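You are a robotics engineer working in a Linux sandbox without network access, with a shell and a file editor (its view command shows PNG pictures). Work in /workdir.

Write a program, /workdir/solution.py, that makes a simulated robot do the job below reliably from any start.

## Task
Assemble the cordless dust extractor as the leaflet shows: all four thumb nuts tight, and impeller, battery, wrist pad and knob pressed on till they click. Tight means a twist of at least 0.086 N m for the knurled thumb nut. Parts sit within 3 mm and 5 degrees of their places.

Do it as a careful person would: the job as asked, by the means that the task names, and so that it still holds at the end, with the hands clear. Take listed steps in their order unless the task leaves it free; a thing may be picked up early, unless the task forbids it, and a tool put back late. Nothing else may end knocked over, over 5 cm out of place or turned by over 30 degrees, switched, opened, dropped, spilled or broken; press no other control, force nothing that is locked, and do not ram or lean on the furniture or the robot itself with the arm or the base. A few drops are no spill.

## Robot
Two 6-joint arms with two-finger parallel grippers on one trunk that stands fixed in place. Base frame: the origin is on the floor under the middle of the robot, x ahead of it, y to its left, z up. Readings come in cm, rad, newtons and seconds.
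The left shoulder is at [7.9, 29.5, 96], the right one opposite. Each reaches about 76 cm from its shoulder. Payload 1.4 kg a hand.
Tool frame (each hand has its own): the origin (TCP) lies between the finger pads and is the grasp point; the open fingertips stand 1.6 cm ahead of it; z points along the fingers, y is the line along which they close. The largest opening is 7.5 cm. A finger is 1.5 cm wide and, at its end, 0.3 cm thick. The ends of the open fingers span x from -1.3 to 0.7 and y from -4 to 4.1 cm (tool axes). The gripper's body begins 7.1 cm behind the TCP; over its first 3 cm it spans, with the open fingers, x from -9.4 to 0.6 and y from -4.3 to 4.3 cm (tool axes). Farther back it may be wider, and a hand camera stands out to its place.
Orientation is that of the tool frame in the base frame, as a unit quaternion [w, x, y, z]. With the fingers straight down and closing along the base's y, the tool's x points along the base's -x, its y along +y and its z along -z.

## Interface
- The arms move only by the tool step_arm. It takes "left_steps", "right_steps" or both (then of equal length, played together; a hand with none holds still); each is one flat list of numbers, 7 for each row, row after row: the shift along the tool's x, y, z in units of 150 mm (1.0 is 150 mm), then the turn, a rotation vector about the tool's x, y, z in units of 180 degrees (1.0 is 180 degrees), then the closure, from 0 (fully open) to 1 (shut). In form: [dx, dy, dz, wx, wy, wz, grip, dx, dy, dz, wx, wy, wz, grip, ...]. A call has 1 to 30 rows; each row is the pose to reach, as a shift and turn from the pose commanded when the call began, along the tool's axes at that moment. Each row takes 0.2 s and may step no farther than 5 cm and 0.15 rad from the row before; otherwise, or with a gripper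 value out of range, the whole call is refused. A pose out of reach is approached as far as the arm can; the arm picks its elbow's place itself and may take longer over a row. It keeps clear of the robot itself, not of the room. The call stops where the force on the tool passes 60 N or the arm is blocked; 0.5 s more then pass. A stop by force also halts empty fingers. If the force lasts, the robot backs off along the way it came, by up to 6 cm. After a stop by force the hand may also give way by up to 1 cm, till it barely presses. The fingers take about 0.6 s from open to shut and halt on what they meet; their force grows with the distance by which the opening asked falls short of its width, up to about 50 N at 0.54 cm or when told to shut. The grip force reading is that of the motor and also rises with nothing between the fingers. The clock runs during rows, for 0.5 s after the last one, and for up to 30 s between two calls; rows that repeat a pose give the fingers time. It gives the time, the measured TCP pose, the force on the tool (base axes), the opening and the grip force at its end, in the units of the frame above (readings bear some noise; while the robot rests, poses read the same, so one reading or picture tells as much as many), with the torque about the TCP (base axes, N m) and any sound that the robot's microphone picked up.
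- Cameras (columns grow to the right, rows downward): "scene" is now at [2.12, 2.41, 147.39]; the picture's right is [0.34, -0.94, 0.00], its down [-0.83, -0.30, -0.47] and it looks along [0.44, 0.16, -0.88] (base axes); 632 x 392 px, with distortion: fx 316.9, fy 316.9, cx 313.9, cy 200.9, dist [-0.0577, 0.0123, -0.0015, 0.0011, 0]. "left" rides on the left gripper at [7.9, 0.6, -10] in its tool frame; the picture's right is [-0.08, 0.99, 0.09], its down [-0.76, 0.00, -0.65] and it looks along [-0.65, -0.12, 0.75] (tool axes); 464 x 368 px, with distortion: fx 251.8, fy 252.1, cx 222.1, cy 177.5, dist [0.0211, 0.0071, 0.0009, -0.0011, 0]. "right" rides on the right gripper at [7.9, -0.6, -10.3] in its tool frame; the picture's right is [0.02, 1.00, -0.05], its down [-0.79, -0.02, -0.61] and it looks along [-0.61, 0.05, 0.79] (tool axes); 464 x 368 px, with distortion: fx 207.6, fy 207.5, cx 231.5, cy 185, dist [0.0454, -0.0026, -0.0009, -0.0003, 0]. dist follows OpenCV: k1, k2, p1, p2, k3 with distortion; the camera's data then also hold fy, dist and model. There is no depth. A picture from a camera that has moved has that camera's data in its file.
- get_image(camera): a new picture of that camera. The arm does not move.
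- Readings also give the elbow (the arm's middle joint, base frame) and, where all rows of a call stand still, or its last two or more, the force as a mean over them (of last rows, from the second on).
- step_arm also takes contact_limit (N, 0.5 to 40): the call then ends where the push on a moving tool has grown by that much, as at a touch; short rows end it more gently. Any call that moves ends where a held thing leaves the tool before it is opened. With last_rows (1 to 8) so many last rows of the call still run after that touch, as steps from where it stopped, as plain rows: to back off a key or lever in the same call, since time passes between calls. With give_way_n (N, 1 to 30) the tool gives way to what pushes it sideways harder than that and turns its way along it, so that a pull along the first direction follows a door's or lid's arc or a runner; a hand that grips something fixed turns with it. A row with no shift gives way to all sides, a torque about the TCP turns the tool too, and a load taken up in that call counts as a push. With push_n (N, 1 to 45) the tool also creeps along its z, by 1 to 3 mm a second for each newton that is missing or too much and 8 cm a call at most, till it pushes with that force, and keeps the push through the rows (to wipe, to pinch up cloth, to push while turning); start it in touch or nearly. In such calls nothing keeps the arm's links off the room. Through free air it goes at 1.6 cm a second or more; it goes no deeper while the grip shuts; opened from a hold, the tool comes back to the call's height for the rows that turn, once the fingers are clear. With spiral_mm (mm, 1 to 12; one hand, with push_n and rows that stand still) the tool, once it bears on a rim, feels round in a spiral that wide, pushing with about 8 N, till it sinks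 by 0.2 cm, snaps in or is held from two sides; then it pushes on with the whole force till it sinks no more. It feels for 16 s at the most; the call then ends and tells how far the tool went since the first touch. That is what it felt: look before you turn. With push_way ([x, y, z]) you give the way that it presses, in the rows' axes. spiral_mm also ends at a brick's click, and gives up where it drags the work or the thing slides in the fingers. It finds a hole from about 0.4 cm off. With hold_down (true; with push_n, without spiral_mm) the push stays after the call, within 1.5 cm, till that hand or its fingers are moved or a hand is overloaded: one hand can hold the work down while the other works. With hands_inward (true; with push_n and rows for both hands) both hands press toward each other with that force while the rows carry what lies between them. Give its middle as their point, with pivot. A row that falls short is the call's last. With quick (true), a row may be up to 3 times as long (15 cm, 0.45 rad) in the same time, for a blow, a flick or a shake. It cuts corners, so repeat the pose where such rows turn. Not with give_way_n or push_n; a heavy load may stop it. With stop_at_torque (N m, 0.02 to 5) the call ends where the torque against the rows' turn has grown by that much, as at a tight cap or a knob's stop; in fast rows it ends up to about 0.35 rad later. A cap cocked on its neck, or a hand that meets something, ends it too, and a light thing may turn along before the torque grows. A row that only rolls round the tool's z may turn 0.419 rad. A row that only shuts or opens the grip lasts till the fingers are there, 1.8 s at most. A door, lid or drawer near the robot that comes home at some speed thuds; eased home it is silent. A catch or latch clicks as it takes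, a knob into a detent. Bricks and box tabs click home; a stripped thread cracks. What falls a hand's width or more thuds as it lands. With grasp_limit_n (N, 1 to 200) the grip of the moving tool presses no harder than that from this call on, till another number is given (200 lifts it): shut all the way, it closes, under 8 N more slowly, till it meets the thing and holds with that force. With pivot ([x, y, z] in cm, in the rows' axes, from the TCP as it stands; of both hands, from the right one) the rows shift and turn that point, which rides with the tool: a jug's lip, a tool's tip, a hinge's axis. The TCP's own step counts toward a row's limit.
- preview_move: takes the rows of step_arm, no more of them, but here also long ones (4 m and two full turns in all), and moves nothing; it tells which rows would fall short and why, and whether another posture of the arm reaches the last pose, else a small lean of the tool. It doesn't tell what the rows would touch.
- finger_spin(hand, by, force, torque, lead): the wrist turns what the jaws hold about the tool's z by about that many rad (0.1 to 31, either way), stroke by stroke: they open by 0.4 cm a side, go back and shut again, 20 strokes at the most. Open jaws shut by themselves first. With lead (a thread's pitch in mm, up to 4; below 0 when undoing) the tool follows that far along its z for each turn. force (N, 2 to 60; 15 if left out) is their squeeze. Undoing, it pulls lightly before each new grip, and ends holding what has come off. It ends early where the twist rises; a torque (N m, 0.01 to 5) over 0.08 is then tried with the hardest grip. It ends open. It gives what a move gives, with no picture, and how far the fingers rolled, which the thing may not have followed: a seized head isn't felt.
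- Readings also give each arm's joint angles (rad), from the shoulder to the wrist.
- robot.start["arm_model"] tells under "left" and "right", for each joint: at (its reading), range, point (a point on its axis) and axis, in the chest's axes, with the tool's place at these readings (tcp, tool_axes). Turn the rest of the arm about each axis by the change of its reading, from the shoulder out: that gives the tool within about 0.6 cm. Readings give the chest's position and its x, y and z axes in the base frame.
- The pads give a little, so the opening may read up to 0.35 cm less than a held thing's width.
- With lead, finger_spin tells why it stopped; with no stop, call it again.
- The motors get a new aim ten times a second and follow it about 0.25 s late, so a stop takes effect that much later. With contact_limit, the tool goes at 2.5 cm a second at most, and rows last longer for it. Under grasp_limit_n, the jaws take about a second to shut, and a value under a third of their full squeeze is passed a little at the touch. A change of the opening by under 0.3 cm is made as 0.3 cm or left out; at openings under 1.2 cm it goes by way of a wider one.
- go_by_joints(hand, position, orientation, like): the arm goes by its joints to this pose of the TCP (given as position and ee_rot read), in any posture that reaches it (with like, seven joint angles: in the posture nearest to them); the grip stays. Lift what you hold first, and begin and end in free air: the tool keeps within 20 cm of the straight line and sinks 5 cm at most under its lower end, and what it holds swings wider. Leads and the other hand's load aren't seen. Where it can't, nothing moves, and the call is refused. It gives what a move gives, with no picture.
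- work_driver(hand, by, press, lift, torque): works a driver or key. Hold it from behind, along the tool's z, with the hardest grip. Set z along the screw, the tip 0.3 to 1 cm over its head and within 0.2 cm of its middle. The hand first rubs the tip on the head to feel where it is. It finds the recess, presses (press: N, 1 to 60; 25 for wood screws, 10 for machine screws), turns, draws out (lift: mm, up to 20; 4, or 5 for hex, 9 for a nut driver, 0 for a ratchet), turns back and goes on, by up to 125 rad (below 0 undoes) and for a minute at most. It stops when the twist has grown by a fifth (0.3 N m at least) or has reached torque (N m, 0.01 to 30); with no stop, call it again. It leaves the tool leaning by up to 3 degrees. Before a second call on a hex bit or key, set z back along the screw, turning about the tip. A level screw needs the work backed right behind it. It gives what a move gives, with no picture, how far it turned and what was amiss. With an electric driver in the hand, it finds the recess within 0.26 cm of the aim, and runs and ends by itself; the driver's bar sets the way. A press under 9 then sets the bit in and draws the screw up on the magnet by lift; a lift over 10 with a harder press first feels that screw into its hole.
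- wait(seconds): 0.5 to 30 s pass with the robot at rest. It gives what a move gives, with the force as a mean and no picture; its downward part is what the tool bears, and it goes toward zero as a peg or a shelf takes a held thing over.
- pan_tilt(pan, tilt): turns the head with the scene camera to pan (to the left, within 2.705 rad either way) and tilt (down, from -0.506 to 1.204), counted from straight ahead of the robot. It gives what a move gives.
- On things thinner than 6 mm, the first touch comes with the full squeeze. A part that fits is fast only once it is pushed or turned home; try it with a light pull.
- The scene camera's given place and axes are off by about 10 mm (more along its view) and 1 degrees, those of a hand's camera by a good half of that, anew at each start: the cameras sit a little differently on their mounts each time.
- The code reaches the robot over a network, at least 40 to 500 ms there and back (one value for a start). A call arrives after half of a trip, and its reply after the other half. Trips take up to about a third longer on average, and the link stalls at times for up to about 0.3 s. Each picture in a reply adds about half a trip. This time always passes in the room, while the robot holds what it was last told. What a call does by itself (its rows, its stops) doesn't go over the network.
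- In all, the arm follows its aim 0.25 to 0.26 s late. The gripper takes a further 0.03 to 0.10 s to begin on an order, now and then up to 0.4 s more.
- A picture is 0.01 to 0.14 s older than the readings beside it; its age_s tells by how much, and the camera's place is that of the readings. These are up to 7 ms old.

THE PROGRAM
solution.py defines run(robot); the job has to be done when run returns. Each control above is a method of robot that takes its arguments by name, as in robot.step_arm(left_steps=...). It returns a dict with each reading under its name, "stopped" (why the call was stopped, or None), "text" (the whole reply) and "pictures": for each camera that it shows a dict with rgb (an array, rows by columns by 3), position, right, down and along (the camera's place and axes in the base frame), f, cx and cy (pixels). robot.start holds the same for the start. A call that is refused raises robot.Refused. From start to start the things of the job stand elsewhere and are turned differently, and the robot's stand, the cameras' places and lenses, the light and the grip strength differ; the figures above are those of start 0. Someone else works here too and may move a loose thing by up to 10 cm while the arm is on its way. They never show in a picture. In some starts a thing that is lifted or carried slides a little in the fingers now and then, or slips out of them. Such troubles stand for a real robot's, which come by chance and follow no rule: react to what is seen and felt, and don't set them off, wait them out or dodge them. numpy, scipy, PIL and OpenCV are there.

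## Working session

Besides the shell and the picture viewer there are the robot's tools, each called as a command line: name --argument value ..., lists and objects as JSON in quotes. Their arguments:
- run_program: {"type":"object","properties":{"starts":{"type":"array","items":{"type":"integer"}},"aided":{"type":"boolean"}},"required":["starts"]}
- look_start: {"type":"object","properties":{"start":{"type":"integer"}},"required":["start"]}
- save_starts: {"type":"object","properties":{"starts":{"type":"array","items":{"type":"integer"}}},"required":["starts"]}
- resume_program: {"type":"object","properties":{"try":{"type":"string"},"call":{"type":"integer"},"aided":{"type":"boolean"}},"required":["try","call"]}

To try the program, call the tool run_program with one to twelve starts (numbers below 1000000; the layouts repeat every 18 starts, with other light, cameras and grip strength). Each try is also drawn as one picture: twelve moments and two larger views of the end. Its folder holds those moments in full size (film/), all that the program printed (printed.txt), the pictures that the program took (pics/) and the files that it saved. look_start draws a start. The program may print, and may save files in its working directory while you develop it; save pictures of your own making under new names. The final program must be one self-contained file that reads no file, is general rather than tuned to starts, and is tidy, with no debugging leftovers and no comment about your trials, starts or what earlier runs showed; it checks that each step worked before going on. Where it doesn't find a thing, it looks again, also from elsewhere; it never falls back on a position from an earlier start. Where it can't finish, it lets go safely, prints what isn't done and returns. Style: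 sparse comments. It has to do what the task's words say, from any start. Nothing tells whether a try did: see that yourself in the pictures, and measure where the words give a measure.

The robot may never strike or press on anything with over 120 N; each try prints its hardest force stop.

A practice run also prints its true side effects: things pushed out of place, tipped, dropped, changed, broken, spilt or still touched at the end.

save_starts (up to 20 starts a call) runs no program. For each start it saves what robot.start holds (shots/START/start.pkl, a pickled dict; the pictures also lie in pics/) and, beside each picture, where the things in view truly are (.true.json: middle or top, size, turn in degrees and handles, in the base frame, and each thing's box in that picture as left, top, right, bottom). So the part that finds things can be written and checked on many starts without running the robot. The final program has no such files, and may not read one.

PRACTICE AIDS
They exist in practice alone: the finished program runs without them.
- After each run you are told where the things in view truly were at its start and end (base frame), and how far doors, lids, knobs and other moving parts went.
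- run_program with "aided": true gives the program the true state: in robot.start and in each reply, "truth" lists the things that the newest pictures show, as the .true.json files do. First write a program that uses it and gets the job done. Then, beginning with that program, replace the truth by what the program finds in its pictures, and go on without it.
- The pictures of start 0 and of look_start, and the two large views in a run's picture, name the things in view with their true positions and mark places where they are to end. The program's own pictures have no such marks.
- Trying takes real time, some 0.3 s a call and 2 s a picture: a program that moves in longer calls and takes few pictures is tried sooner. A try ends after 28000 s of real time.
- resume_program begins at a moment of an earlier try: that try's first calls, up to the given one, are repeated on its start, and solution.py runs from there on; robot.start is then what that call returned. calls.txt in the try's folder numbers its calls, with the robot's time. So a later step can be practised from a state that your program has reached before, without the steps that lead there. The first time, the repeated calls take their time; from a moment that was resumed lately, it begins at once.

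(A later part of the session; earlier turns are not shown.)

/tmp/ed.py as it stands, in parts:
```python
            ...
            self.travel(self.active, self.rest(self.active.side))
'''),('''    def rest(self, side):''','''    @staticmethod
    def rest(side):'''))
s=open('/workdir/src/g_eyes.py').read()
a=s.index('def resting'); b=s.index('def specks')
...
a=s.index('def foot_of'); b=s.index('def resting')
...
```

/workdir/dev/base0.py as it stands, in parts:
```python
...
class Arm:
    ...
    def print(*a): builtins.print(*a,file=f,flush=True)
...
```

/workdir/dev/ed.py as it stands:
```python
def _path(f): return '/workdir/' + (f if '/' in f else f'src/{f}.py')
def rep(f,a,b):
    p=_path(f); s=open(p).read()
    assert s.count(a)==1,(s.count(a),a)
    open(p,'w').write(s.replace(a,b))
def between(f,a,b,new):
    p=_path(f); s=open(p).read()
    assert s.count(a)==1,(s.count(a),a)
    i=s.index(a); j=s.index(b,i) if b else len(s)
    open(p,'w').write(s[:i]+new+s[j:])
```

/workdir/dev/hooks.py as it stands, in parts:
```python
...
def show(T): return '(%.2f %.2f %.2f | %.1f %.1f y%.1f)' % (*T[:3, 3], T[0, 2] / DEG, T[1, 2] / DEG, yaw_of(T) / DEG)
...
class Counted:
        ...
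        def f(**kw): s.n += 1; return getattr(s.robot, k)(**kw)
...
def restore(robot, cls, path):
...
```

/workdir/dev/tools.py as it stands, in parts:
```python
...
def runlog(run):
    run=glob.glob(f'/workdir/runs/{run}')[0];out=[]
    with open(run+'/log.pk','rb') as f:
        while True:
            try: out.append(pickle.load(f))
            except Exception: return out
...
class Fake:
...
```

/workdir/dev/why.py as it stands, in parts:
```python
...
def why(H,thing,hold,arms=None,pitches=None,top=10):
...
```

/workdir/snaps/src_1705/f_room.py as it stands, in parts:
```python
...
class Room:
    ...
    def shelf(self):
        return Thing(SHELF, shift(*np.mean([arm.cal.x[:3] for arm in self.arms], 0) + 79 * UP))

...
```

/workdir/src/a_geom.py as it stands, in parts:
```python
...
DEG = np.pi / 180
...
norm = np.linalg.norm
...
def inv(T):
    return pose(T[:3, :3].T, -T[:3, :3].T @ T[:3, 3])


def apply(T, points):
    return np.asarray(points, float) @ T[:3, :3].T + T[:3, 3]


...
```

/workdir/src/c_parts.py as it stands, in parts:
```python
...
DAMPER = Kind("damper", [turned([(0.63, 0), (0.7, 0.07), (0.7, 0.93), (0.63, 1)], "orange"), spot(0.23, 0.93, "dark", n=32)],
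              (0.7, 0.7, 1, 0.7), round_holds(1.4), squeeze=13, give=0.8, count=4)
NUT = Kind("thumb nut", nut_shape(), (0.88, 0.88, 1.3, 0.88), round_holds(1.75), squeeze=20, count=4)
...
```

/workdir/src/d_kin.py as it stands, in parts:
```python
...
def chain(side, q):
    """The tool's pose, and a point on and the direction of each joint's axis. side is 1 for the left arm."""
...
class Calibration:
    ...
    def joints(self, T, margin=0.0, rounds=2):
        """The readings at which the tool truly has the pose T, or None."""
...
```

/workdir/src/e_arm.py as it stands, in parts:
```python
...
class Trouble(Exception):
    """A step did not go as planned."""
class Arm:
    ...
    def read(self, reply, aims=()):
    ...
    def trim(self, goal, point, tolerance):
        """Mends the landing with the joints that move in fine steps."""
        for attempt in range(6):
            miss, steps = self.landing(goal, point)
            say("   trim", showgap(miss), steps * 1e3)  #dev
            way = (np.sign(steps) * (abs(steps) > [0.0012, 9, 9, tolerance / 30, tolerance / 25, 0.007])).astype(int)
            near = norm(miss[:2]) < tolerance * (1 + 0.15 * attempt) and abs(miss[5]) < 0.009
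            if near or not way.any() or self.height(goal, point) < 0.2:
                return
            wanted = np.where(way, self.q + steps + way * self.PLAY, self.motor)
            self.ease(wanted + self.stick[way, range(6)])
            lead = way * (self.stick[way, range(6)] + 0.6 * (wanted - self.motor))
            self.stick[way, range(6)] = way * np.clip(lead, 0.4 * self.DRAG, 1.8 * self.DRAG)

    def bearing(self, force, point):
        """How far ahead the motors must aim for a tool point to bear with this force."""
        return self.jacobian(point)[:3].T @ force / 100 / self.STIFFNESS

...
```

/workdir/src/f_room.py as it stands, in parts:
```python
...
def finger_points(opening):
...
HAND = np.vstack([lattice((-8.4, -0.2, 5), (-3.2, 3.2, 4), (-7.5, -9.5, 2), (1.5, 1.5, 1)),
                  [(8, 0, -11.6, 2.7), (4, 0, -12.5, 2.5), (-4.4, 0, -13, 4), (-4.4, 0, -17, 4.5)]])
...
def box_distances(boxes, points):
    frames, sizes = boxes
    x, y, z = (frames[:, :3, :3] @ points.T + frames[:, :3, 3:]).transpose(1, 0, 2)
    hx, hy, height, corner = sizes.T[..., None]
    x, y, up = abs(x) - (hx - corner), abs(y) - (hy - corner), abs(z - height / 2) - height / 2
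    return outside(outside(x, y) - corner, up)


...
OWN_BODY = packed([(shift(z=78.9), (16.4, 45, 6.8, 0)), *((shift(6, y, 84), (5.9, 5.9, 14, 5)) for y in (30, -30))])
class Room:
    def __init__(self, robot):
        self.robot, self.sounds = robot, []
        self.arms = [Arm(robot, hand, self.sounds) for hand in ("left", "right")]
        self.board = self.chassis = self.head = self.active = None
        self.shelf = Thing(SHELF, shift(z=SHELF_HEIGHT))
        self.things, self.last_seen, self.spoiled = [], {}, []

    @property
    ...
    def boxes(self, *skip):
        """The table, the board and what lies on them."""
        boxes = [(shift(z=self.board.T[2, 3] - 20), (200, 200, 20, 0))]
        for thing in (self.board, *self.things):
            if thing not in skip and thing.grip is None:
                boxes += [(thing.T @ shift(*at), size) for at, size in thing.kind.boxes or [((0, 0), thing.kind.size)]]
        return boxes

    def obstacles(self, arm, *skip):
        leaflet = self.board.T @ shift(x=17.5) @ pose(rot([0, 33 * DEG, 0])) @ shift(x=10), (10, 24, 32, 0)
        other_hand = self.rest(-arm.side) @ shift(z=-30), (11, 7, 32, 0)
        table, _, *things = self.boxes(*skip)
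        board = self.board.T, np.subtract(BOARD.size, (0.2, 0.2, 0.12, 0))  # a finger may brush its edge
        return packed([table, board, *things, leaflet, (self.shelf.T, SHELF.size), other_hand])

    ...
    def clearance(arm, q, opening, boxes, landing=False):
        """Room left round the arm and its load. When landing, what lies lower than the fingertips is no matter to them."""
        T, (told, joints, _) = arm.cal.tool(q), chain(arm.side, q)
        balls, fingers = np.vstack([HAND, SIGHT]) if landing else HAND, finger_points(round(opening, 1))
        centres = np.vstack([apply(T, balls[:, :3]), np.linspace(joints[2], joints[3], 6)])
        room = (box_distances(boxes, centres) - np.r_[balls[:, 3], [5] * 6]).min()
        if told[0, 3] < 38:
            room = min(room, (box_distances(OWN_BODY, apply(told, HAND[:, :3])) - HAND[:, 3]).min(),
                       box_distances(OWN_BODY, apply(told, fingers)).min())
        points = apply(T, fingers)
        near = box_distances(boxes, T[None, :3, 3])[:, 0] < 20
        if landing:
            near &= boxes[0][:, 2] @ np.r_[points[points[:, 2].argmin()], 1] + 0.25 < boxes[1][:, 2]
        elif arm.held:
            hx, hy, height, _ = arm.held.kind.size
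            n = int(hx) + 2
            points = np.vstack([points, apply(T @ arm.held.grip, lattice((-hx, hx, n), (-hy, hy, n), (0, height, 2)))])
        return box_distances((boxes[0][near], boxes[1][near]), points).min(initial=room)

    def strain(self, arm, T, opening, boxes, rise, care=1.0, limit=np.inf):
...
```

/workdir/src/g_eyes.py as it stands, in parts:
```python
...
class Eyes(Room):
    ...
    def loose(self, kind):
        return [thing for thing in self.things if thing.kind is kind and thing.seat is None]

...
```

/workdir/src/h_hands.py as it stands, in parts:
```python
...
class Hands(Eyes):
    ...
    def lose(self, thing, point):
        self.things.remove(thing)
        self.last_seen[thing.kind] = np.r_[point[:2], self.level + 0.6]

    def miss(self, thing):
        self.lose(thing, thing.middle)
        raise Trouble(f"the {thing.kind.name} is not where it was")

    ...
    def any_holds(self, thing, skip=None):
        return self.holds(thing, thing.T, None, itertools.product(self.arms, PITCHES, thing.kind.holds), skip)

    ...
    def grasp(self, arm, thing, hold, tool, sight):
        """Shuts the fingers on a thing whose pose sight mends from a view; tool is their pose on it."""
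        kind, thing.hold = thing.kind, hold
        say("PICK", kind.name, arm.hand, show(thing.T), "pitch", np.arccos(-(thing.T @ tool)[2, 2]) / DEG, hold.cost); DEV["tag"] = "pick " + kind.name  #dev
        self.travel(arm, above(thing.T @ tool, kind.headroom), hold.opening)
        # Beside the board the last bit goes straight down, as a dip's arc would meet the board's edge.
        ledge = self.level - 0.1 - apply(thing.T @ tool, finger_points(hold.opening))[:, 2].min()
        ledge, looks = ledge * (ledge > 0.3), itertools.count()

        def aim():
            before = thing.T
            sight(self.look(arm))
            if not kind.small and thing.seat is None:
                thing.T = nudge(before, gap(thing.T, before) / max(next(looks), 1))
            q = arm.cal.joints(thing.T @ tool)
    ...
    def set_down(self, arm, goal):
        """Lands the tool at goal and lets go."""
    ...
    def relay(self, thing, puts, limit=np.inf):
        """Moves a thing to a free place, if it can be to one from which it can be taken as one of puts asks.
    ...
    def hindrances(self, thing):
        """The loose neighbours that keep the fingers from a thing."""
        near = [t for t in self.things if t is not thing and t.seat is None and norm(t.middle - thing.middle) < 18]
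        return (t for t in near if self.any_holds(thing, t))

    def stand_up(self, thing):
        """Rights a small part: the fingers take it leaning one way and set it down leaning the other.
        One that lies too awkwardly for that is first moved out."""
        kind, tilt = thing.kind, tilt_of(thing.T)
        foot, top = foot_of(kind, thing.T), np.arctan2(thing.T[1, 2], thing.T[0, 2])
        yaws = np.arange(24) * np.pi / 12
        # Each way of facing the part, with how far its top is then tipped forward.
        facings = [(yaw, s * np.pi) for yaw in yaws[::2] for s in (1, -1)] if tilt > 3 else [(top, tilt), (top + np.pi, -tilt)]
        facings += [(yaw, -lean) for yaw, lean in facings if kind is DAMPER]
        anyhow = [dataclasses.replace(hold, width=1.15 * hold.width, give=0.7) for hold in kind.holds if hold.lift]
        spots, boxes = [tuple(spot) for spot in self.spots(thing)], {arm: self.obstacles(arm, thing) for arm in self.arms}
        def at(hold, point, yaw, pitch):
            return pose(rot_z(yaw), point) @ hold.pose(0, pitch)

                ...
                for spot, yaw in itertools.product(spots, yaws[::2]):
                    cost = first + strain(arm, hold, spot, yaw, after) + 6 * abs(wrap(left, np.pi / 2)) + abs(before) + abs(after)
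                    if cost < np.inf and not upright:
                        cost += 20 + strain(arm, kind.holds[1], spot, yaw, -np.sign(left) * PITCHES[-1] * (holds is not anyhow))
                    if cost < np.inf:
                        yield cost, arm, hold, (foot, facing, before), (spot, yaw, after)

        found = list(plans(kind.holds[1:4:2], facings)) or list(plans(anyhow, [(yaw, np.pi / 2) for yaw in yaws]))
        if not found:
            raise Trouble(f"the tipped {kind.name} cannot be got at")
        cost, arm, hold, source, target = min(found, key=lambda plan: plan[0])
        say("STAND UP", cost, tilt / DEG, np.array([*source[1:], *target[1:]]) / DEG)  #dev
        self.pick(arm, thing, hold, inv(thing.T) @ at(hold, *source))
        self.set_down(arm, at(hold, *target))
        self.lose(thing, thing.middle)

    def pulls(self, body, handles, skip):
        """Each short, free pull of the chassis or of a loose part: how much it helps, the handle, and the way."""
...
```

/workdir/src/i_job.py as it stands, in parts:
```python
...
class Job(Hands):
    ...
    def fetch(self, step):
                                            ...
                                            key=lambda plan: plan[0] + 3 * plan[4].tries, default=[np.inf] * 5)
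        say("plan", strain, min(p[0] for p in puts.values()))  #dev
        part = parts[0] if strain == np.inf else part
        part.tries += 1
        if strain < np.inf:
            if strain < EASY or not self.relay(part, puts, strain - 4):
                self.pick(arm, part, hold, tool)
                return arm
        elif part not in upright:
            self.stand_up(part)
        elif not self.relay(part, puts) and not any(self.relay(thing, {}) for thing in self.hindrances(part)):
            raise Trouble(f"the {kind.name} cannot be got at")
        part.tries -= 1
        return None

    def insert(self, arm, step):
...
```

```bash
cd /workdir && cat > /tmp/e.py <<'E'
exec(open('/workdir/dev/ed.py').read())
rep('f_room','''        self.things, self.last_seen, self.spoiled = [], {}, []
''','''        self.things, self.last_seen, self.spoiled, self.daring = [], {}, [], 0.0
''')
rep('f_room','''        return box_distances((boxes[0][near], boxes[1][near]), points).min(initial=room)
''','''        return box_distances((boxes[0][near], boxes[1][near]), points).min(initial=room) + landing * self.daring
''')
rep('i_job','''        elif part not in upright:
            self.stand_up(part)
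        elif not self.relay(part, puts) and not any(self.relay(thing, {}) for thing in self.hindrances(part)):
            raise Trouble(f"the {kind.name} cannot be got at")
        part.tries -= 1
        return None
''','''        else:
            self.make_handy(part, puts, part in upright)
        part.tries -= 1
        return None

    def make_handy(self, part, puts, upright):
        """Rights a part, moves it out, or moves a neighbour away from it; with less room to spare if need be."""
        try:
            for self.daring in (0, 0.15, 0.3, 0.5):
                if self.relay(part, puts) if upright else self.stand_up(part):
                    return
                if any(self.relay(thing, {}) for thing in self.hindrances(part)):
                    return
            raise Trouble(f"the {part.kind.name} cannot be got at")
        finally:
            self.daring = 0
''')
rep('h_hands','''        if not found:
            raise Trouble(f"the tipped {kind.name} cannot be got at")
''','''        if not found:
            return False
''')
rep('h_hands','''        self.set_down(arm, at(hold, *target))
        self.lose(thing, thing.middle)
''','''        self.set_down(arm, at(hold, *target))
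        self.lose(thing, thing.middle)
        return True
''')
rep('h_hands','''One that lies too awkwardly for that is first moved out."""''','''One that lies too awkwardly for that is first moved out. False if neither can be done."""''')
rep('h_hands','''        return (t for t in near if self.any_holds(thing, t))
''','''        ways = len(self.any_holds(thing)) if near else 0
        return (t for t in near if len(self.any_holds(thing, t)) > ways)
''')
E
python3 /tmp/e.py; cat dev/dryall; ls dev; cat > /tmp/q.py <<'E'
exec(open('/workdir/dev/tools.py').read());exec(open('/workdir/dev/why.py').read())
for cp in ('034_start99/cp_s09','033_start81/cp_s06'):
    H=restore(Fake(),Job,cp)
    nut=min(H.loose(NUT),key=lambda t:t.T[0,3])
    for H.daring in (0,.15,.3):
        t=time.time();o=H.any_holds(nut); print(H.daring,len(o),sorted([(round(float(v[0]),1),a.hand,round(p/DEG),h.lift,h.lean,h.x,h.slack) for (a,p,h),v in o.items()])[:6],time.time()-t)
E
python3 /tmp/q.py
```

```text
#!/bin/bash
cd /workdir; export OMP_NUM_THREADS=1 OPENBLAS_NUM_THREADS=1; echo ${@:-$(seq 0 16)} | tr ' ' '\n' | xargs -P2 -n1 python3 dev/dry.py 2>&1 | sort -n | tail -18
base0.py
build.sh
cals.pkl
clicks
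common.py
dry.py
dryall
e1.py
e2.py
e3.py
e4.py
e5.py
e6.py
ed.py
ev_small.py
extras.pkl
film
full.py
hooks.py
kin_check.py
layouts.pkl
lg
maps.py
multi
only.py
probe.py
relerr.py
relerr2.py
rp
shapes.py
sheet.py
sm
sub.py
tools.py
track
why.py
x1.pyTraceback (most recent call last):
  File "/tmp/q.py", line 6, in <module>
    t=time.time();o=H.any_holds(nut); print(H.daring,len(o),sorted([(round(float(v[0]),1),a.hand,round(p/DEG),h.lift,h.lean,h.x,h.slack) for (a,p,h),v in o.items()])[:6],time.time()-t)
                    ~~~~~~~~~~~^^^^^
  File "/workdir/src/h_hands.py", line 168, in any_holds
    return self.holds(thing, thing.T, None, itertools.product(self.arms, PITCHES, thing.kind.holds), skip)
           ~~~~~~~~~~^^^^^^^^^^^^^^^^^^^^^^^^^^^^^^^^^^^^^^^^^^^^^^^^^^^^^^^^^^^^^^^^^^^^^^^^^^^^^^^^^^^^^
  File "/workdir/src/h_hands.py", line 161, in holds
    strain = self.strain(arm, T @ tool, opening, boxes[arm], rise or kind.headroom, limit=least)
  File "/workdir/src/f_room.py", line 124, in strain
    room = self.clearance(arm, q, opening, boxes, True)
  File "/workdir/src/f_room.py", line 111, in clearance
    return box_distances((boxes[0][near], boxes[1][near]), points).min(initial=room) + landing * self.daring
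                                                                                                 ^^^^
NameError: name 'self' is not defined
```

```bash
cd /workdir && cat > /tmp/e.py <<'E'
exec(open('/workdir/dev/ed.py').read())
rep('f_room','''    @staticmethod
    def clearance(arm, q''','''    def clearance(self, arm, q''')
rep('h_hands','''        ways = len(self.any_holds(thing)) if near else 0
        return (t for t in near if len(self.any_holds(thing, t)) > ways)
''','''        return (t for t in near if self.any_holds(thing, t))
''')
rep('i_job','''                if any(self.relay(thing, {}) for thing in self.hindrances(part)):''','''                if upright and any(self.relay(thing, {}) for thing in self.hindrances(part)):''')
E
python3 /tmp/e.py; python3 /tmp/q.py; dev/sm 034 76 94 | cut -c1-420; W=170 dev/lg 034_start94 100 330 "PICK|line_up|TROUB|loose|ledge|dipped" | head -50
```

```text
0 0 [] 4.908416509628296
0.15 9 [(12.7, 'right', -35, 0.35, 0, -0.4, 0.7), (12.8, 'right', -35, 0.35, 0, 0, 0.7), (12.9, 'right', -35, 0.0, 0.0, 0.0, 0.7), (12.9, 'right', -30, 0.35, 0, 0, 0.7), (13.5, 'right', -35, 0.5, 0, -0.4, 0.7), (13.5, 'right', -35, 0.5, 0, 0, 0.7)] 4.865622043609619
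0.3 24 [(8.0, 'right', -30, 0.0, 0.0, 0.0, 1.4), (8.2, 'right', -35, 0.0, 0.0, 0.0, 1.4), (9.0, 'right', -35, 0.0, 0.0, 0.0, 0.7), (9.0, 'right', -30, 0.0, 0.0, 0.0, 0.7), (9.8, 'right', -30, 0.35, 0, 0, 0.7), (9.9, 'right', -35, 0.35, 0, -0.4, 0.7)] 4.970116853713989
0 0 [] 4.604509353637695
0.15 27 [(12.0, 'right', -25, 0.05, 0.4, -0.2, 0.7), (12.1, 'left', 40, 0.01, -0.55, 0, 0.7), (12.5, 'right', -30, 0.0, 0.0, -0.4, 0.8), (12.7, 'right', -30, 0.35, 0, -0.4, 0.7), (12.8, 'right', 5, 0.01, 0.55, 0, 0.7), (13.0, 'right', -20, 0.05, 0.4, -0.2, 0.7)] 4.761117696762085
0.3 53 [(9.3, 'right', -35, 0.0, 0.0, 0.0, 0.7), (9.6, 'right', -30, 0.0, 0.0, 0.0, 0.7), (9.7, 'right', -30, 0.0, 0.0, -0.4, 0.8), (9.9, 'right', -30, 0.35, 0, -0.4, 0.7), (10.1, 'left', 40, 0.01, -0.55, 0, 0.7), (10.6, 'right', -25, 0.05, 0.4, -0.2, 0.7)] 5.059167385101318
76 (4) |0@82 L5.|1@138 L20.|2@200 R20 > L10.|3@314 L20 lu9 [446 hand not come to rest over aim] L25 > R16.|4@572 L10.|5@619 L20.|6@680 R15.|7@739 R20 lu5.|8@799 R10 lu5.|9@862 R15 lu5..|10@916 L5.|11@964 R10 > L29. END@1056 real 2170
94 (4) |0@78 seek L5 [116damper not where was] seek L10.|1@168 L20.|2@218 R20 > L15.|3@317 L20 lu9 [445 hand not come to rest over aim] L25 > R15.|4@572 L10.|5@641 L10.|6@685 seek R15 lu6.|7@764 R20.|8@818 R10 [828 thumb nut lies other way up] R15 lu5.|9@887 su R35 [922 thumb nut lies other way up] R10 [937 thumb nut lies other way up] su R35 [981 thumb nut lies other way up] R10 lu6.|10@1049 L5.|11@1099 R10 > L30. E
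 103.5 PICK damper left (36.92 40.89 74.00 | 0 0 y0.1) pitch 5.01 0.0
 113.8 loose 24 damper (0.93, 67, '[-0.6 -0.6 2.1 | 0 0.0 0.0]')
 113.8 line_up [11.1 5.9 0 | 1.7 -2.9 0.3] height 1.73 elbow 2.08
 116.6 loose 25 damper (0.28, 20, '[8.0 -10.5 -5.6 | 0 0 0.0]')
 116.6 TROUBLE the damper is not where it was
 131.4 PICK damper left (34.99 48.29 74.00 | 0 0.0 y-0.1) pitch 10.0 0.0
 140.8 loose 29 damper (1.0, 72, '[-0.3 -0.5 0 | 0 0 -0.0]')
 140.8 line_up [9.1 5.2 0 | 1.6 -2.6 0.3] height 1.68 elbow 2.04
 143.5 loose 30 damper (0.99, 71, '[-0.1 0 0 | 0 0 -0.0]')
 143.5 line_up [0.1 -0.5 0 | -0.1 0 0.1] height 0.75 elbow 2.05
 147.1 ledge 0.81 [-0.2 -0.1 1.1 | 0.1 -0.1 0.3]
 148.7 dipped [-0.6 -0.4 0.3 | 0 0 0.4]
 158.1 line_up [5.5 -3.7 0 | -1.5 -2.0 -0.5] height 1.65 elbow 1.64
 159.6 line_up [0.1 -0.1 0 | 0.1 0.1 0.2] height 0.79 elbow 1.67
 168.6 PICK damper left (40.56 39.50 74.91 | 0 0 y-0.0) pitch 20.0 0.0
 183.5 loose 35 damper (1.0, 72, '[-0.4 1.5 0.5 | 0 0 0.0]')
 183.5 line_up [12.6 8.9 0 | 2.1 -3.6 0.5] height 2.37 elbow 2.18
 186.6 loose 36 damper (0.92, 66, '[-0.2 -0.2 0 | 0 0 -0.0]')
 186.6 line_up [-0.8 -0.8 0 | -0.1 0 0.0] height 0.68 elbow 2.19
 188.4 dipped [0.9 0.8 0.8 | 0.2 -0.1 -0.0]
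 200.1 line_up [2.8 -4.2 0 | -1.8 -1.8 -0.1] height 1.62 elbow 1.58
 206.5 line_up [-0.8 0.8 0 | -0.1 0.1 -0.1] height 0.84 elbow 1.61
 209.9 line_up [0.1 0.2 0 | -0.3 -0.1 -0.1] height 0.87 elbow 1.61
 218.7 PICK damper right (19.12 18.61 74.01 | 0 0 y-0.2) pitch 19.99 3.1
 258.9 loose 42 damper (1.0, 72, '[0.4 -0.9 0.2 | 0 0 0.0]')
 258.9 line_up [5.1 7.4 0 | 2.5 -1.2 0.2] height 2.58 elbow 1.33
 260.7 loose 43 damper (0.86, 25, '[-0.2 -0.2 0 | 0 0 -0.0]')
 260.7 line_up [0.2 0.1 0 | 0 0.1 -0.4] height 0.85 elbow 1.33
 262.4 dipped [0 0.2 0.8 | 0.1 -0.2 0.3]
 277.1 PICK damper left (27.30 -5.22 74.92 | 1.0 0.8 y45.1) pitch 15.21 0.0
 293.0 loose 44 damper (1.0, 74, '[1.0 -0.1 0.4 | 0 0 0.0]')
 293.0 line_up [8.6 -10.2 0 | -3.0 -2.1 -0.0] height 2.58 elbow 1.8
 296.0 loose 45 damper (1.0, 58, '[0.7 0.7 -0.4 | 0 0 0.0]')
 296.0 line_up [1.1 1.1 0 | 0.1 0 0.1] height 0.79 elbow 1.82
 297.8 dipped [-1.1 -0.9 -0.2 | -0.1 0 -0.1]
 304.7 line_up [6.7 -3.8 0 | -6.5 -5.4 -0.1] height 1.41 elbow 2.0
 308.3 line_up [-0.6 0.3 0 | -0.2 0 0.3] height 0.79 elbow 2.14
 317.1 PICK damper left (19.29 13.89 74.01 | 0 0.0 y-0.0) pitch 20.05 3.3
```

```bash
cd /workdir && W=170 dev/lg 034_start94 317 400 "PICK|line_up|TROUB|loose|ledge|dipped|trim" | head -32; dev/rp 034_start94 355 385
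```

```text
 317.1 PICK damper left (19.29 13.89 74.01 | 0 0.0 y-0.0) pitch 20.05 3.3
 353.9 loose 50 damper (0.99, 71, '[0.8 0.4 0.3 | 0 0 -0.0]')
 353.9 line_up [27.8 -11.7 0 | -3.3 -7.8 -0.1] height 2.3 elbow 2.56
 357.3 trim [2.8 -0.9 0 | -0.1 -0.4 -0.2] [ 0.11 25.53 -0. -10.87 1.67 -3.62]
 358.9 trim [2.8 -0.9 0 | -0.1 -0.4 -0.2] [ 0.1 25.51 -0. -10.58 1.67 -3.62]
 360.5 trim [2.5 -0.8 0 | -0.1 -0.3 -0.2] [ 0.1 25.86 -0. -9.61 1.67 -3.61]
 362.1 trim [2.4 -0.7 0 | -0.1 -0.3 -0.2] [ 0.09 26. -0. -9.2 1.66 -3.61]
 363.7 trim [2.4 -0.7 0 | -0.1 -0.3 -0.2] [ 0.09 26.09 -0. -9.19 1.67 -3.61]
 365.3 trim [2.4 -0.7 0 | -0.1 -0.3 -0.2] [ 0.09 26.1 -0. -9.19 1.66 -3.62]
 366.9 loose 51 damper (0.94, 60, '[0.4 -0.3 0.1 | 0 0 0.0]')
 366.9 line_up [2.8 -1.0 0 | -0.1 -0.3 -0.2] height 0.49 elbow 2.58
 366.9 trim [2.8 -1.0 0 | -0.1 -0.3 -0.2] [ 0.35 25.98 -0. -11.29 1.18 -3.22]
 368.7 trim [2.8 -1.0 0 | -0.1 -0.3 -0.2] [ 0.35 25.98 -0. -11.29 1.18 -3.22]
 370.3 trim [2.8 -1.0 0 | -0.1 -0.3 -0.2] [ 0.35 25.98 -0. -11.29 1.18 -3.22]
 371.9 trim [2.8 -1.0 0 | -0.1 -0.3 -0.2] [ 0.35 25.98 -0. -11.29 1.18 -3.22]
 373.5 trim [2.8 -1.0 0 | -0.1 -0.3 -0.2] [ 0.35 25.98 -0. -11.29 1.18 -3.22]
 375.1 trim [2.8 -1.0 0 | -0.1 -0.3 -0.2] [ 0.35 25.98 -0. -11.29 1.18 -3.22]
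 376.7 loose 52 damper (0.97, 62, '[0 0 0 | 0 0 0.0]')
 376.7 line_up [2.8 -1.0 0 | -0.1 -0.3 -0.2] height 0.49 elbow 2.58
 376.7 trim [2.8 -1.0 0 | -0.1 -0.3 -0.2] [ 0.36 25.96 -0. -11.29 1.22 -3.21]
 378.5 trim [2.8 -1.0 0 | -0.1 -0.3 -0.2] [ 0.36 25.96 -0. -11.29 1.22 -3.21]
 380.1 trim [2.8 -1.0 0 | -0.1 -0.3 -0.2] [ 0.38 25.99 -0. -11.3 1.18 -3.25]
 381.7 trim [2.8 -1.0 0 | -0.1 -0.3 -0.2] [ 0.38 25.99 -0. -11.3 1.18 -3.25]
 383.3 trim [2.8 -1.0 0 | -0.1 -0.3 -0.2] [ 0.38 25.99 -0. -11.3 1.18 -3.25]
 384.9 trim [2.8 -1.0 0 | -0.1 -0.3 -0.2] [ 0.38 25.99 -0. -11.3 1.18 -3.25]
 386.5 loose 53 damper (0.92, 59, '[0 0 0.0 | 0 0 0.0]')
 386.5 line_up [2.8 -1.0 0 | -0.1 -0.3 -0.2] height 0.49 elbow 2.58
 386.5 trim [2.8 -1.0 0 | -0.1 -0.3 -0.2] [ 0.37 25.96 -0. -11.22 1.26 -3.26]
 388.3 trim [2.8 -1.0 0 | -0.1 -0.3 -0.2] [ 0.37 25.96 -0. -11.22 1.26 -3.26]
 389.9 trim [2.8 -1.0 0 | -0.1 -0.3 -0.2] [ 0.37 25.96 -0. -11.22 1.26 -3.26]
 391.5 trim [2.8 -1.0 0 | -0.1 -0.3 -0.2] [ 0.37 25.96 -0. -11.22 1.26 -3.26]
 393.1 trim [2.8 -1.0 0 | -0.1 -0.3 -0.2] [ 0.37 25.96 -0. -11.22 1.26 -3.26]
355.5 a-m 1 -17 -12 -15 14 -9 F 0 0 -2 w 2.15 0.2 (20.55 13.81 78.63 | -11.8 -14.9 y59.1) 
357.3 a-m -1 23 5 -17 14 9 F -1 0 8 w 2.15 0.0 (19.90 14.07 76.64 | -12.8 -14.4 y52.0) 
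358.9 a-m 1 2 0 -24 0 0 F 1 1 3 w 2.15 0.0 (19.91 14.07 76.64 | -12.8 -14.4 y52.1) 
360.5 a-m -3 1 -1 -29 0 0 F 0 0 3 w 2.15 0.0 (19.93 14.06 76.64 | -12.7 -14.5 y52.6) 
362.1 a-m 2 0 0 -35 0 0 F 1 0 3 w 2.15 0.0 (19.94 14.06 76.64 | -12.7 -14.5 y52.8) 
363.7 a-m 2 0 0 -40 0 1 F 0 2 2 w 2.15 0.0 (19.94 14.06 76.64 | -12.6 -14.5 y52.8) 
365.3 a-m 0 0 0 -40 0 0 F -1 0 2 w 2.15 0.1 (19.94 14.06 76.64 | -12.6 -14.5 y52.8) 
366.9 a-m 0 0 0 -40 0 0 F 0 -1 2 w 2.15 0.1 (19.94 14.06 76.64 | -12.6 -14.5 y52.8) 
368.7 a-m 0 0 0 -42 0 0 F -1 0 2 w 2.15 0.0 (19.94 14.06 76.64 | -12.6 -14.5 y52.8) 
370.3 a-m 0 0 0 -42 0 0 F -1 0 1 w 2.15 0.1 (19.94 14.06 76.64 | -12.6 -14.5 y52.8) 
371.9 a-m 0 0 0 -42 0 0 F -1 -1 3 w 2.15 0.0 (19.94 14.06 76.64 | -12.6 -14.5 y52.8) 
373.5 a-m 0 0 0 -42 0 0 F -1 0 2 w 2.15 0.2 (19.94 14.06 76.64 | -12.6 -14.5 y52.8) 
375.1 a-m 0 0 0 -42 0 0 F -1 0 2 w 2.15 0.1 (19.94 14.06 76.64 | -12.6 -14.5 y52.8) 
376.7 a-m 0 0 0 -42 0 0 F -1 0 2 w 2.15 0.0 (19.94 14.06 76.64 | -12.6 -14.5 y52.8) 
378.5 a-m 0 0 0 -42 0 0 F -2 1 1 w 2.15 0.0 (19.94 14.06 76.64 | -12.6 -14.5 y52.8) 
380.1 a-m 0 0 0 -42 0 0 F -1 0 2 w 2.15 0.0 (19.94 14.06 76.64 | -12.6 -14.5 y52.8) 
381.7 a-m 0 0 0 -42 0 0 F 0 0 2 w 2.15 0.0 (19.94 14.06 76.64 | -12.6 -14.5 y52.8) 
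383.3 a-m 0 0 0 -42 0 0 F -1 -1 2 w 2.15 0.2 (19.94 14.06 76.64 | -12.6 -14.5 y52.8) 
384.9 a-m 0 0 0 -42 0 0 F -1 -1 3 w 2.15 0.1 (19.94 14.06 76.64 | -12.6 -14.5 y52.8) 
```

```bash
cd /workdir && cat > /tmp/q.py <<'E'
exec(open('/workdir/dev/tools.py').read())
for run,t0 in (('034_start94',372),('034_start76',380)):
    H=restore(Fake(),Job,run+'/cp_s03'); arm=H.arms[0]
    d=[d for d in runlog(run) if d['kind']=='reply' and d['clock']>t0][0]
    th=min(H.loose(DAMPER),key=lambda t:norm(t.middle-d['tool'][:3,3])); boxes=H.obstacles(arm,th)
    TT,(told,joints,_)=d['tool'],chain(arm.side,d['q']);f=finger_points(2.2)
    D=lambda B,P,R=0:(box_distances(B,P)-R)
    for n,x in (('hand',D(boxes,apply(TT,HAND[:,:3]),HAND[:,3])),('fore',D(boxes,np.linspace(joints[2],joints[3],6),5)),('ownH',D(OWN_BODY,apply(told,HAND[:,:3]),HAND[:,3])),('ownF',D(OWN_BODY,apply(told,f))),('fing',D(boxes,apply(TT,f)))):
        i,j=np.unravel_index(x.argmin(),x.shape); print(n,round(x.min(),2),i,i-len(x),j, f[j] if 'ing' in n else '')
    print(H.level,apply(TT,f)[:,2].min(),show(H.shelf.T),show(th.T),apply(inv(H.board.T),th.middle))
E
python3 /tmp/q.py; dev/multi 034 94:50,52 size=600 cols=2
```

```text
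hand 1.41 42 -2 40 
fore 10.23 42 -2 5 
ownH 1.22 0 -3 40 
ownF 1.54 0 -3 193 
fing 0.28 1 -43 11 [-0.3 -1.4  1.6]
74.90493595213171 75.00381221146742 (-0.19 -0.30 79.68 | -0.0 -0.0 y-0.3) (19.29 13.89 74.01 | 0.0 0.0 y-0.0) [-15.74  12.68   0.5 ]
hand 1.41 43 -2 40 
fore 10.19 43 -2 5 
ownH 1.01 0 -3 38 
ownF 1.31 0 -3 193 
fing 0.34 1 -44 11 [-0.3 -1.4  1.6]
74.54423120456997 74.61701050593321 (0.57 1.09 79.23 | -0.0 0.0 y0.6) (19.94 15.63 73.64 | 0.0 -0.0 y-0.1) [-15.69  12.71   0.5 ]
```

View /workdir/v/a.png

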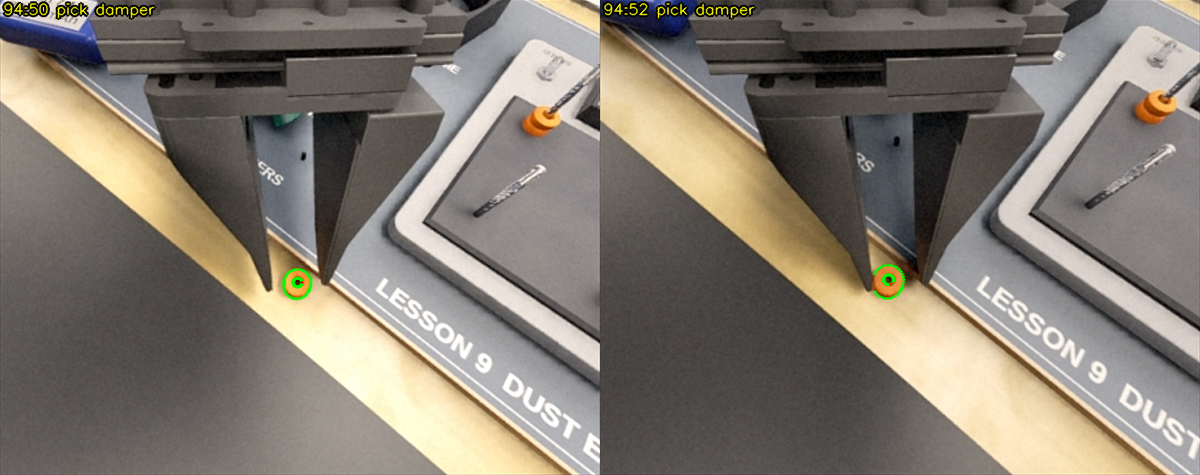

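```bash
cd /workdir && cat > /tmp/e.py <<'E'
exec(open('/workdir/dev/ed.py').read())
rep('h_hands','ledge = self.level - 0.1 - apply','ledge = self.level + 0.05 - apply')
rep('e_arm','''        """Mends the landing with the joints that move in fine steps."""
''','''        """Mends the landing with the joints that move in fine steps."""
        start = self.q
''')
rep('e_arm','''            self.stick[way, range(6)] = way * np.clip(lead, 0.4 * self.DRAG, 1.8 * self.DRAG)
''','''            self.stick[way, range(6)] = way * np.clip(lead, 0.4 * self.DRAG, 1.8 * self.DRAG)
        if norm(miss[:2]) > 0.2 and abs(self.q - start).max() < 0.001:
            self.stick = np.outer([0, 1, -1], self.DRAG)
            raise Trouble("something holds the hand up")
''')
E
python3 /tmp/e.py; cat > /tmp/q.py <<'E'
import glob,re
# how often would the held-up rule have fired
for f in sorted(glob.glob('/workdir/runs/03[34]*/out.txt')):
    run=[];hits=[]
    for l in open(f):
        w=l.split()
        if len(w)>2 and w[1]=='trim':
            x,y=float(w[2][1:]),float(w[3]); run.append((w[0],x,y))
        else:
            if len(run)==6 and (run[-1][1]**2+run[-1][2]**2)**.5>2 and abs(run[0][1]-run[-1][1])+abs(run[0][2]-run[-1][2])<.4: hits.append(run[0][0])
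            run=[]
    if hits: print(f,hits)
E
python3 /tmp/q.py; dev/sm 034 86 100 74 79 83 | cut -c1-420
```

```text
/workdir/runs/033_start76/out.txt ['412.9', '433.1', '443.4', '453.8', '464.1', '474.4', '484.6', '494.9', '579.5', '589.7', '600.0', '610.3', '620.5', '630.8']
/workdir/runs/033_start86/out.txt ['358.1', '369.2', '380.4', '391.5', '413.7', '425.1']
/workdir/runs/034_start103/out.txt ['802.9']
/workdir/runs/034_start76/out.txt ['354.3', '374.6', '385.0', '395.3', '405.6', '415.9', '426.2', '436.5']
/workdir/runs/034_start94/out.txt ['366.9', '376.7', '386.5', '396.3', '406.1', '415.9', '425.7', '435.6']
74 (2) |0@75 R30d L20.|1@156 L25.|2@193 R25.|3@243 L35 [254damper not where was] seek R30.|4@325 L30.|5@391 L30.|6@430 R25 lu5.|7@494 R35 lu7.|8@547 R30 lu6. lu6.|9@645 R40.|10@694 R6.|11@737 R30. END@804 real 1654
79 (7) |0@78 R20.|1@153 R25dd L25 lu5.|2@227 L25.|3@258 R20.|4@307 L30.|5@354 L25.|6@398 R15 lu7.|7@479 R15 > R15dd L15.|8@601 R15 lu5.|9@659 R30 lu5.|10@711 L30 [725 battery not where was] seek L35.|11@777 R35 > L34. END@882 real 1910
83 (11) |0@90 L15.|1@149 L15.|2@201 L15.|3@244 R30.|4@290 L20.|5@347 L20.|6@409 seek L15 lu5.|7@501 R20 lu6.|8@583 L25.|9@651 R5 lu5.|10@717 L20.|11@771 R30. END@842 real 1744
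86 (14) |0@85 L25ddd L15.|1@182 R20dd L20.|2@270 L20.|3@309 L25 lu5. lu6.. lu5. lu6...|4@540 L25.|5@583 L20.|6@632 R20.|7@695 R20 lu5.|8@763 R25 lu6.|9@827 su L5 > seek su L40 > seek L20 lu5.|10@999 L20.|11@1055 R30. END@1127 real 2094
100 (10) |0@71 L25.|1@128 L30.|2@167 L30.|3@200 L35.|4@244 L30 [264 stopped in row 4 (left hand): held thing l] seek L30 [288 fingers missed fan frame] L35 [310 fingers missed fan frame] L30.|5@365 L30.|6@427 R20 > L30ddddd R30.|7@554 L30 lu5.|8@625 L30 lu5.|9@698 su R40 [710 thumb nut lies other way up] R30 lu5.|10@763 L25 [783 stopped in row 4 (left hand): held thing l] seek L5.|11@831 R30. END@888 real 1861
```

```bash
cd /workdir && W=150 dev/lg 034_start86 309 540 "PICK|line_up|TROUB|PECK|travel" | head -44; dev/rp 033_start86 356 362;  W=150 dev/lg 033_start86 330 440 "PICK|line_up|TROUB|PECK|travel"
```

```text
 309.7 PICK damper left (30.67 27.37 73.89 | 0 0 y0.2) pitch 25.02 0.0
 309.7 travel left (30.24 27.61 78.09 | 21.0 -12.0 y-29.7) short 0 ends 1.37 1.19
 316.8 line_up [17.9 -2.6 0 | -0.4 -4.3 0.0] height 1.3 elbow 2.6
 321.8 line_up [0.5 0.7 0 | -0.1 -0.4 0.2] height 0.51 elbow 2.6
 331.2 travel left (42.20 4.22 84.90 | 19.7 -13.7 y-35.5) short 0 ends 1.6 2.45
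 335.1 travel left (49.00 -2.71 84.00 | 27.0 -16.5 y-28.7) short 0 ends 2.64 1.61
 337.3 line_up [2.9 -1.9 0 | -1.1 -1.3 -0.0] height 1.9 elbow 1.23
 341.1 line_up [0 1.0 0 | -0.1 -0.1 0.4] height 1.0 elbow 1.26
 345.3 line_up [0.7 -0.8 0 | -0.4 -0.2 0.3] height 0.96 elbow 1.26
 349.4 line_up [-1.1 0.6 0 | -0.2 0.1 0.3] height 1.03 elbow 1.26
 355.2 line_up [-0.9 0.5 0 | -0.2 0 0.3] height 0.97 elbow 1.26
 359.5 PECK 0 height 3.89 [1.8 4.7 38.9 | 1.4 -0.4 -0.1] TRUE(3.5 7.2 36.0 y35 t17)
 361.7 line_up [-6.9 3.6 0 | -11.0 -18.2 0.1] height 0.54 elbow 1.29
 376.1 line_up [2.4 2.2 0 | 0.1 0.2 0.2] height 0.73 elbow 1.87
 381.9 line_up [-1.5 0 0 | 0.2 0.2 -0.0] height 0.9 elbow 1.87
 387.7 line_up [-0.5 -1.8 0 | 0 0 -0.0] height 0.65 elbow 1.87
 393.5 line_up [0.4 1.9 0 | 0 0.3 -0.1] height 0.81 elbow 1.87
 399.2 line_up [0.2 -0.2 0 | 0.1 0.1 -0.0] height 0.76 elbow 1.87
 403.2 PECK 1 height 3.78 [0.7 1.1 37.8 | 0.4 -0.2 -0.0] TRUE(0 0.9 38.0 y40 t6)
 405.4 line_up [-5.3 3.9 0 | -7.2 -3.1 -0.5] height 1.84 elbow 1.87
 411.3 line_up [-1.5 -0.6 0 | 0.2 0 -0.1] height 1.15 elbow 2.01
 415.5 line_up [-0.5 -0.7 0 | 0 -0.1 0.1] height 1.05 elbow 2.01
 419.7 PECK 2 height 4.08 [1.2 4.4 40.8 | 1.5 -0.9 0.1] TRUE(-1.8 -2.2 40.0 y39 t3)
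 421.9 line_up [-5.3 1.9 0 | 1.2 1.6 -0.1] height 2.36 elbow 2.02
 434.4 line_up [1.2 -0.6 0 | -0.1 0 -0.3] height 0.48 elbow 2.02
 436.6 line_up [-0.2 -1.3 0 | 0.3 0.2 -0.1] height 0.83 elbow 2.02
 440.6 line_up [-0.4 1.0 0 | 0.5 0.5 0.0] height 1.07 elbow 2.02
 446.3 line_up [-0.7 0.1 0 | 0.3 0.3 -0.0] height 0.88 elbow 2.02
 450.4 PECK 3 height 4.04 [1.4 2.6 40.4 | 1.4 -0.6 -0.1] TRUE(-1.7 -3.2 40.0 y39 t3)
 452.5 line_up [-2.0 3.7 0 | 0.8 1.5 0.1] height 2.1 elbow 2.02
 456.2 line_up [-1.0 -0.3 0 | 0.1 0.2 0.2] height 1.03 elbow 2.02
 461.9 line_up [1.4 -0.9 0 | -0.3 0.1 -0.0] height 0.84 elbow 2.02
 466.0 line_up [-0.7 1.5 0 | 0.3 0.4 0.4] height 1.26 elbow 2.02
 473.6 line_up [-0.1 -2.1 0 | -0.3 0.1 -0.2] height 0.82 elbow 2.02
 477.7 line_up [-0.5 0.3 0 | 0.1 0.4 0.3] height 1.16 elbow 2.02
 481.7 PECK 4 height 4.09 [0.8 3.5 40.9 | 1.1 -0.7 0.1] TRUE(-2.8 -2.3 40.0 y39 t3)
 483.9 line_up [-3.6 1.1 0 | 1.0 1.1 -0.1] height 1.92 elbow 2.02
 494.7 line_up [-0.1 -1.3 0 | 0 0.2 -0.1] height 0.91 elbow 2.02
 497.0 line_up [-0.7 -1.8 0 | 0.1 0.3 -0.0] height 1.09 elbow 2.02
 502.7 line_up [0.2 0.5 0 | 0.3 0.5 0.2] height 1.15 elbow 2.02
 506.7 PECK 5 height 4.01 [2.3 1.8 40.1 | 1.0 -0.7 0.2] TRUE(-0.7 -4.2 40.0 y40 t3)
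 508.9 line_up [0.3 2.4 0 | 1.1 1.2 -0.1] height 1.78 elbow 2.02
 517.6 line_up [0.8 -0.4 0 | 0 0.1 0.0] height 0.86 elbow 2.01
 519.8 line_up [-0.2 0.5 0 | 0.2 0.4 0.1] height 1.12 elbow 2.01
356.4 a-m 4 0 0 -58 0 0 F -2 1 5 w 2.83 0.0 (30.40 27.56 76.23 | 21.5 -12.1 y-28.7) 
358.1 a-m 0 0 0 -58 -1 0 F -1 1 5 w 2.83 0.1 (30.40 27.56 76.23 | 21.5 -12.1 y-28.7) 
360.3 a-m 0 2 0 -56 0 0 F -2 1 6 w 2.83 0.1 (30.40 27.56 76.23 | 21.5 -12.1 y-28.7) 
 343.7 line_up [5.9 -1.2 0 | -0.2 -0.8 -0.1] height 0.63 elbow 2.62
 358.1 line_up [5.4 -1.0 0 | -0.2 -1.0 -0.1] height 0.61 elbow 2.62
 369.2 line_up [5.4 -1.1 0 | -0.2 -1.0 -0.1] height 0.61 elbow 2.62
 380.4 line_up [5.4 -1.0 0 | -0.2 -1.0 -0.1] height 0.61 elbow 2.61
 391.5 line_up [5.3 -1.0 0 | -0.2 -1.0 -0.1] height 0.61 elbow 2.61
 402.6 line_up [5.4 -1.0 0 | -0.2 -1.0 -0.1] height 0.61 elbow 2.61
 413.7 line_up [5.3 -1.1 0 | -0.2 -0.9 -0.1] height 0.62 elbow 2.61
 425.1 line_up [5.3 -1.1 0 | -0.2 -0.9 -0.1] height 0.62 elbow 2.61
 436.1 TROUBLE the hand does not come to rest over its aim
```

```bash
cd /workdir && W=150 dev/lg 034_start86 309 425 "loose|held|base|PEEK|gripped|dipped" | head -40; cat dev/multi | head -20
```

```text
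 309.7 base 52 0.98 217 [-0.3 -1.5 0 | -0.1 0 -0.0]
 316.8 loose 53 damper (0.8, 48, '[-0.7 -0.6 1.5 | 0 0 -0.0]')
 321.8 loose 54 damper (0.93, 52, '[0.3 1.0 1.0 | 0 0 -0.0]')
 327.5 dipped [-1.4 -0.5 6.6 | -0.1 0.3 -0.1]
 329.6 gripped 1.2 9.7 [0.5 1.2 -0.4 | 0.4 -0.1 0.2]
 331.2 PEEK 107 322
 335.1 held 55 damper 0.67 26 [-0.1 1.0 0.6 | 1.8 8.9 -0.7]
 335.1 base 55 0.94 297 [0.7 1.1 0.4 | 0 0.1 -0.0]
 337.3 held 56 damper 0.64 25 [0.1 0.1 0 | 0 0.0 -0.0]
 337.3 base hidden 56 1.0 89 [-1.6 0.7 -0.5 | 0 0.0 0.1]
 341.1 held 57 damper 0.64 25 [-0.1 -0.1 0 | 0 0 0.0]
 341.1 base hidden 57 1.0 100 [-0.4 0.4 -0.2 | 0 0.0 0.2]
 345.3 held 58 damper 0.67 26 [0.1 0 0 | 0 0.0 0.0]
 345.3 base 58 1.0 103 [0.3 -0.9 0 | 0 0 0.0]
 349.4 held 59 damper 0.64 25 [0.1 0.1 0 | 0 0 0.0]
 349.4 base 59 1.0 97 [-0.7 0.6 -0.1 | 0 0 -0.0]
 355.2 held 60 damper 0.62 24 [0.0 0 0 | 0 0 0.0]
 355.2 base 60 1.0 100 [-0.6 0.4 -0.1 | 0 0.0 0.0]
 361.7 held 62 damper 0.84 31 [-0.3 -0.5 1.8 | 1.5 23.1 -0.0]
 361.7 base hidden 62 0.99 95 [-0.1 -0.2 -0.1 | 0 0 -0.2]
 376.1 held 63 damper 0.81 29 [-0.1 -2.0 -0.3 | 0 0 0.0]
 376.1 base hidden 63 0.77 68 [0.9 0.5 0.4 | 0 0 0.2]
 381.9 held 64 damper 0.81 29 [-0.4 0.2 0.6 | 0 0.0 -0.0]
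 381.9 base hidden 64 0.86 72 [-0.9 0 -0.5 | 0 0.1 0.1]
 387.7 held 65 damper 0.81 29 [0.3 1.8 -0.4 | 0 0.0 -0.0]
 387.7 base hidden 65 0.76 70 [0.4 0.3 0.1 | 0 0.0 0.0]
 393.5 held 66 damper 0.81 29 [-0.3 -1.9 0.4 | 0 0.0 -0.0]
 393.5 base hidden 66 0.78 67 [0.2 -0.2 0.2 | 0 0.0 -0.1]
 399.2 held 67 damper 0.81 29 [0.3 0 -0.5 | 0 0.0 -0.0]
 399.2 base hidden 67 0.77 69 [0 -0.3 0.2 | 0 0.0 0.0]
 405.4 held 69 damper 0.94 32 [-3.2 1.0 4.5 | -2.6 7.2 3.7]
 405.4 base hidden 69 1.0 47 [0.4 1.2 -0.2 | 0 0 0.1]
 411.3 held 70 damper 0.91 30 [-0.4 0.8 0.9 | 0 0.0 -0.0]
 411.3 base hidden 70 0.98 61 [-0.3 -1.2 0.5 | 0 0 -0.1]
 415.5 held 71 damper 0.91 31 [-0.1 0 0.2 | 0 0 0.0]
 415.5 base hidden 71 0.98 64 [-0.3 -0.3 -0.1 | 0 0.0 0.1]
 421.9 held 73 damper 0.91 30 [0.1 0.1 -0.2 | 0 0 -0.0]
 421.9 base hidden 73 0 0 [0.0 0 -0.1 | 0 0.0 0.0]
#!/usr/bin/env python3
# multi RUN start:n,n start:n [size=] [r=] [cols=]
import sys; A=sys.argv[1:]; exec(open('/workdir/dev/tools.py').read())
o=dict(size=330,r=0,cols=4); ims=[]
for a in A[1:]:
    if '=' in a: o[a.split('=')[0]]=int(a.split('=')[1])
for a in A[1:]:
    if ':' not in a: continue
    s,ns=a.split(':'); L=runlog(f'{A[0]}_*start{s}')
    for n in map(int,ns.split(',')):
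        v=[mkview(d) for d in L if d['kind']=='view' and d['n']==n][0]; F=[type('F',(),d) for d in L if d['kind']=='fit' and d['n']==n]; r=o['r']
        if r: ims.append(draw(v,fits=F,s=o['size']/2/r,box=around(v,apply(v.tool,(0,0,2)),r),text=f'{s}:{n} {v.tag}',gamma=.75))
        else: ims.append(draw(v,fits=F,s=o['size']/v.size[0],text=f'{s}:{n} {v.tag}',gamma=.75,flip=hasattr(v,'tool')))
sheet(ims,o['cols'],'/workdir/v/a.png')
```

```bash
cd /workdir && dev/multi 034 86:53,54,55,60,62,67,69,73 size=380 r=70 cols=4
```

```text
(no output)
```

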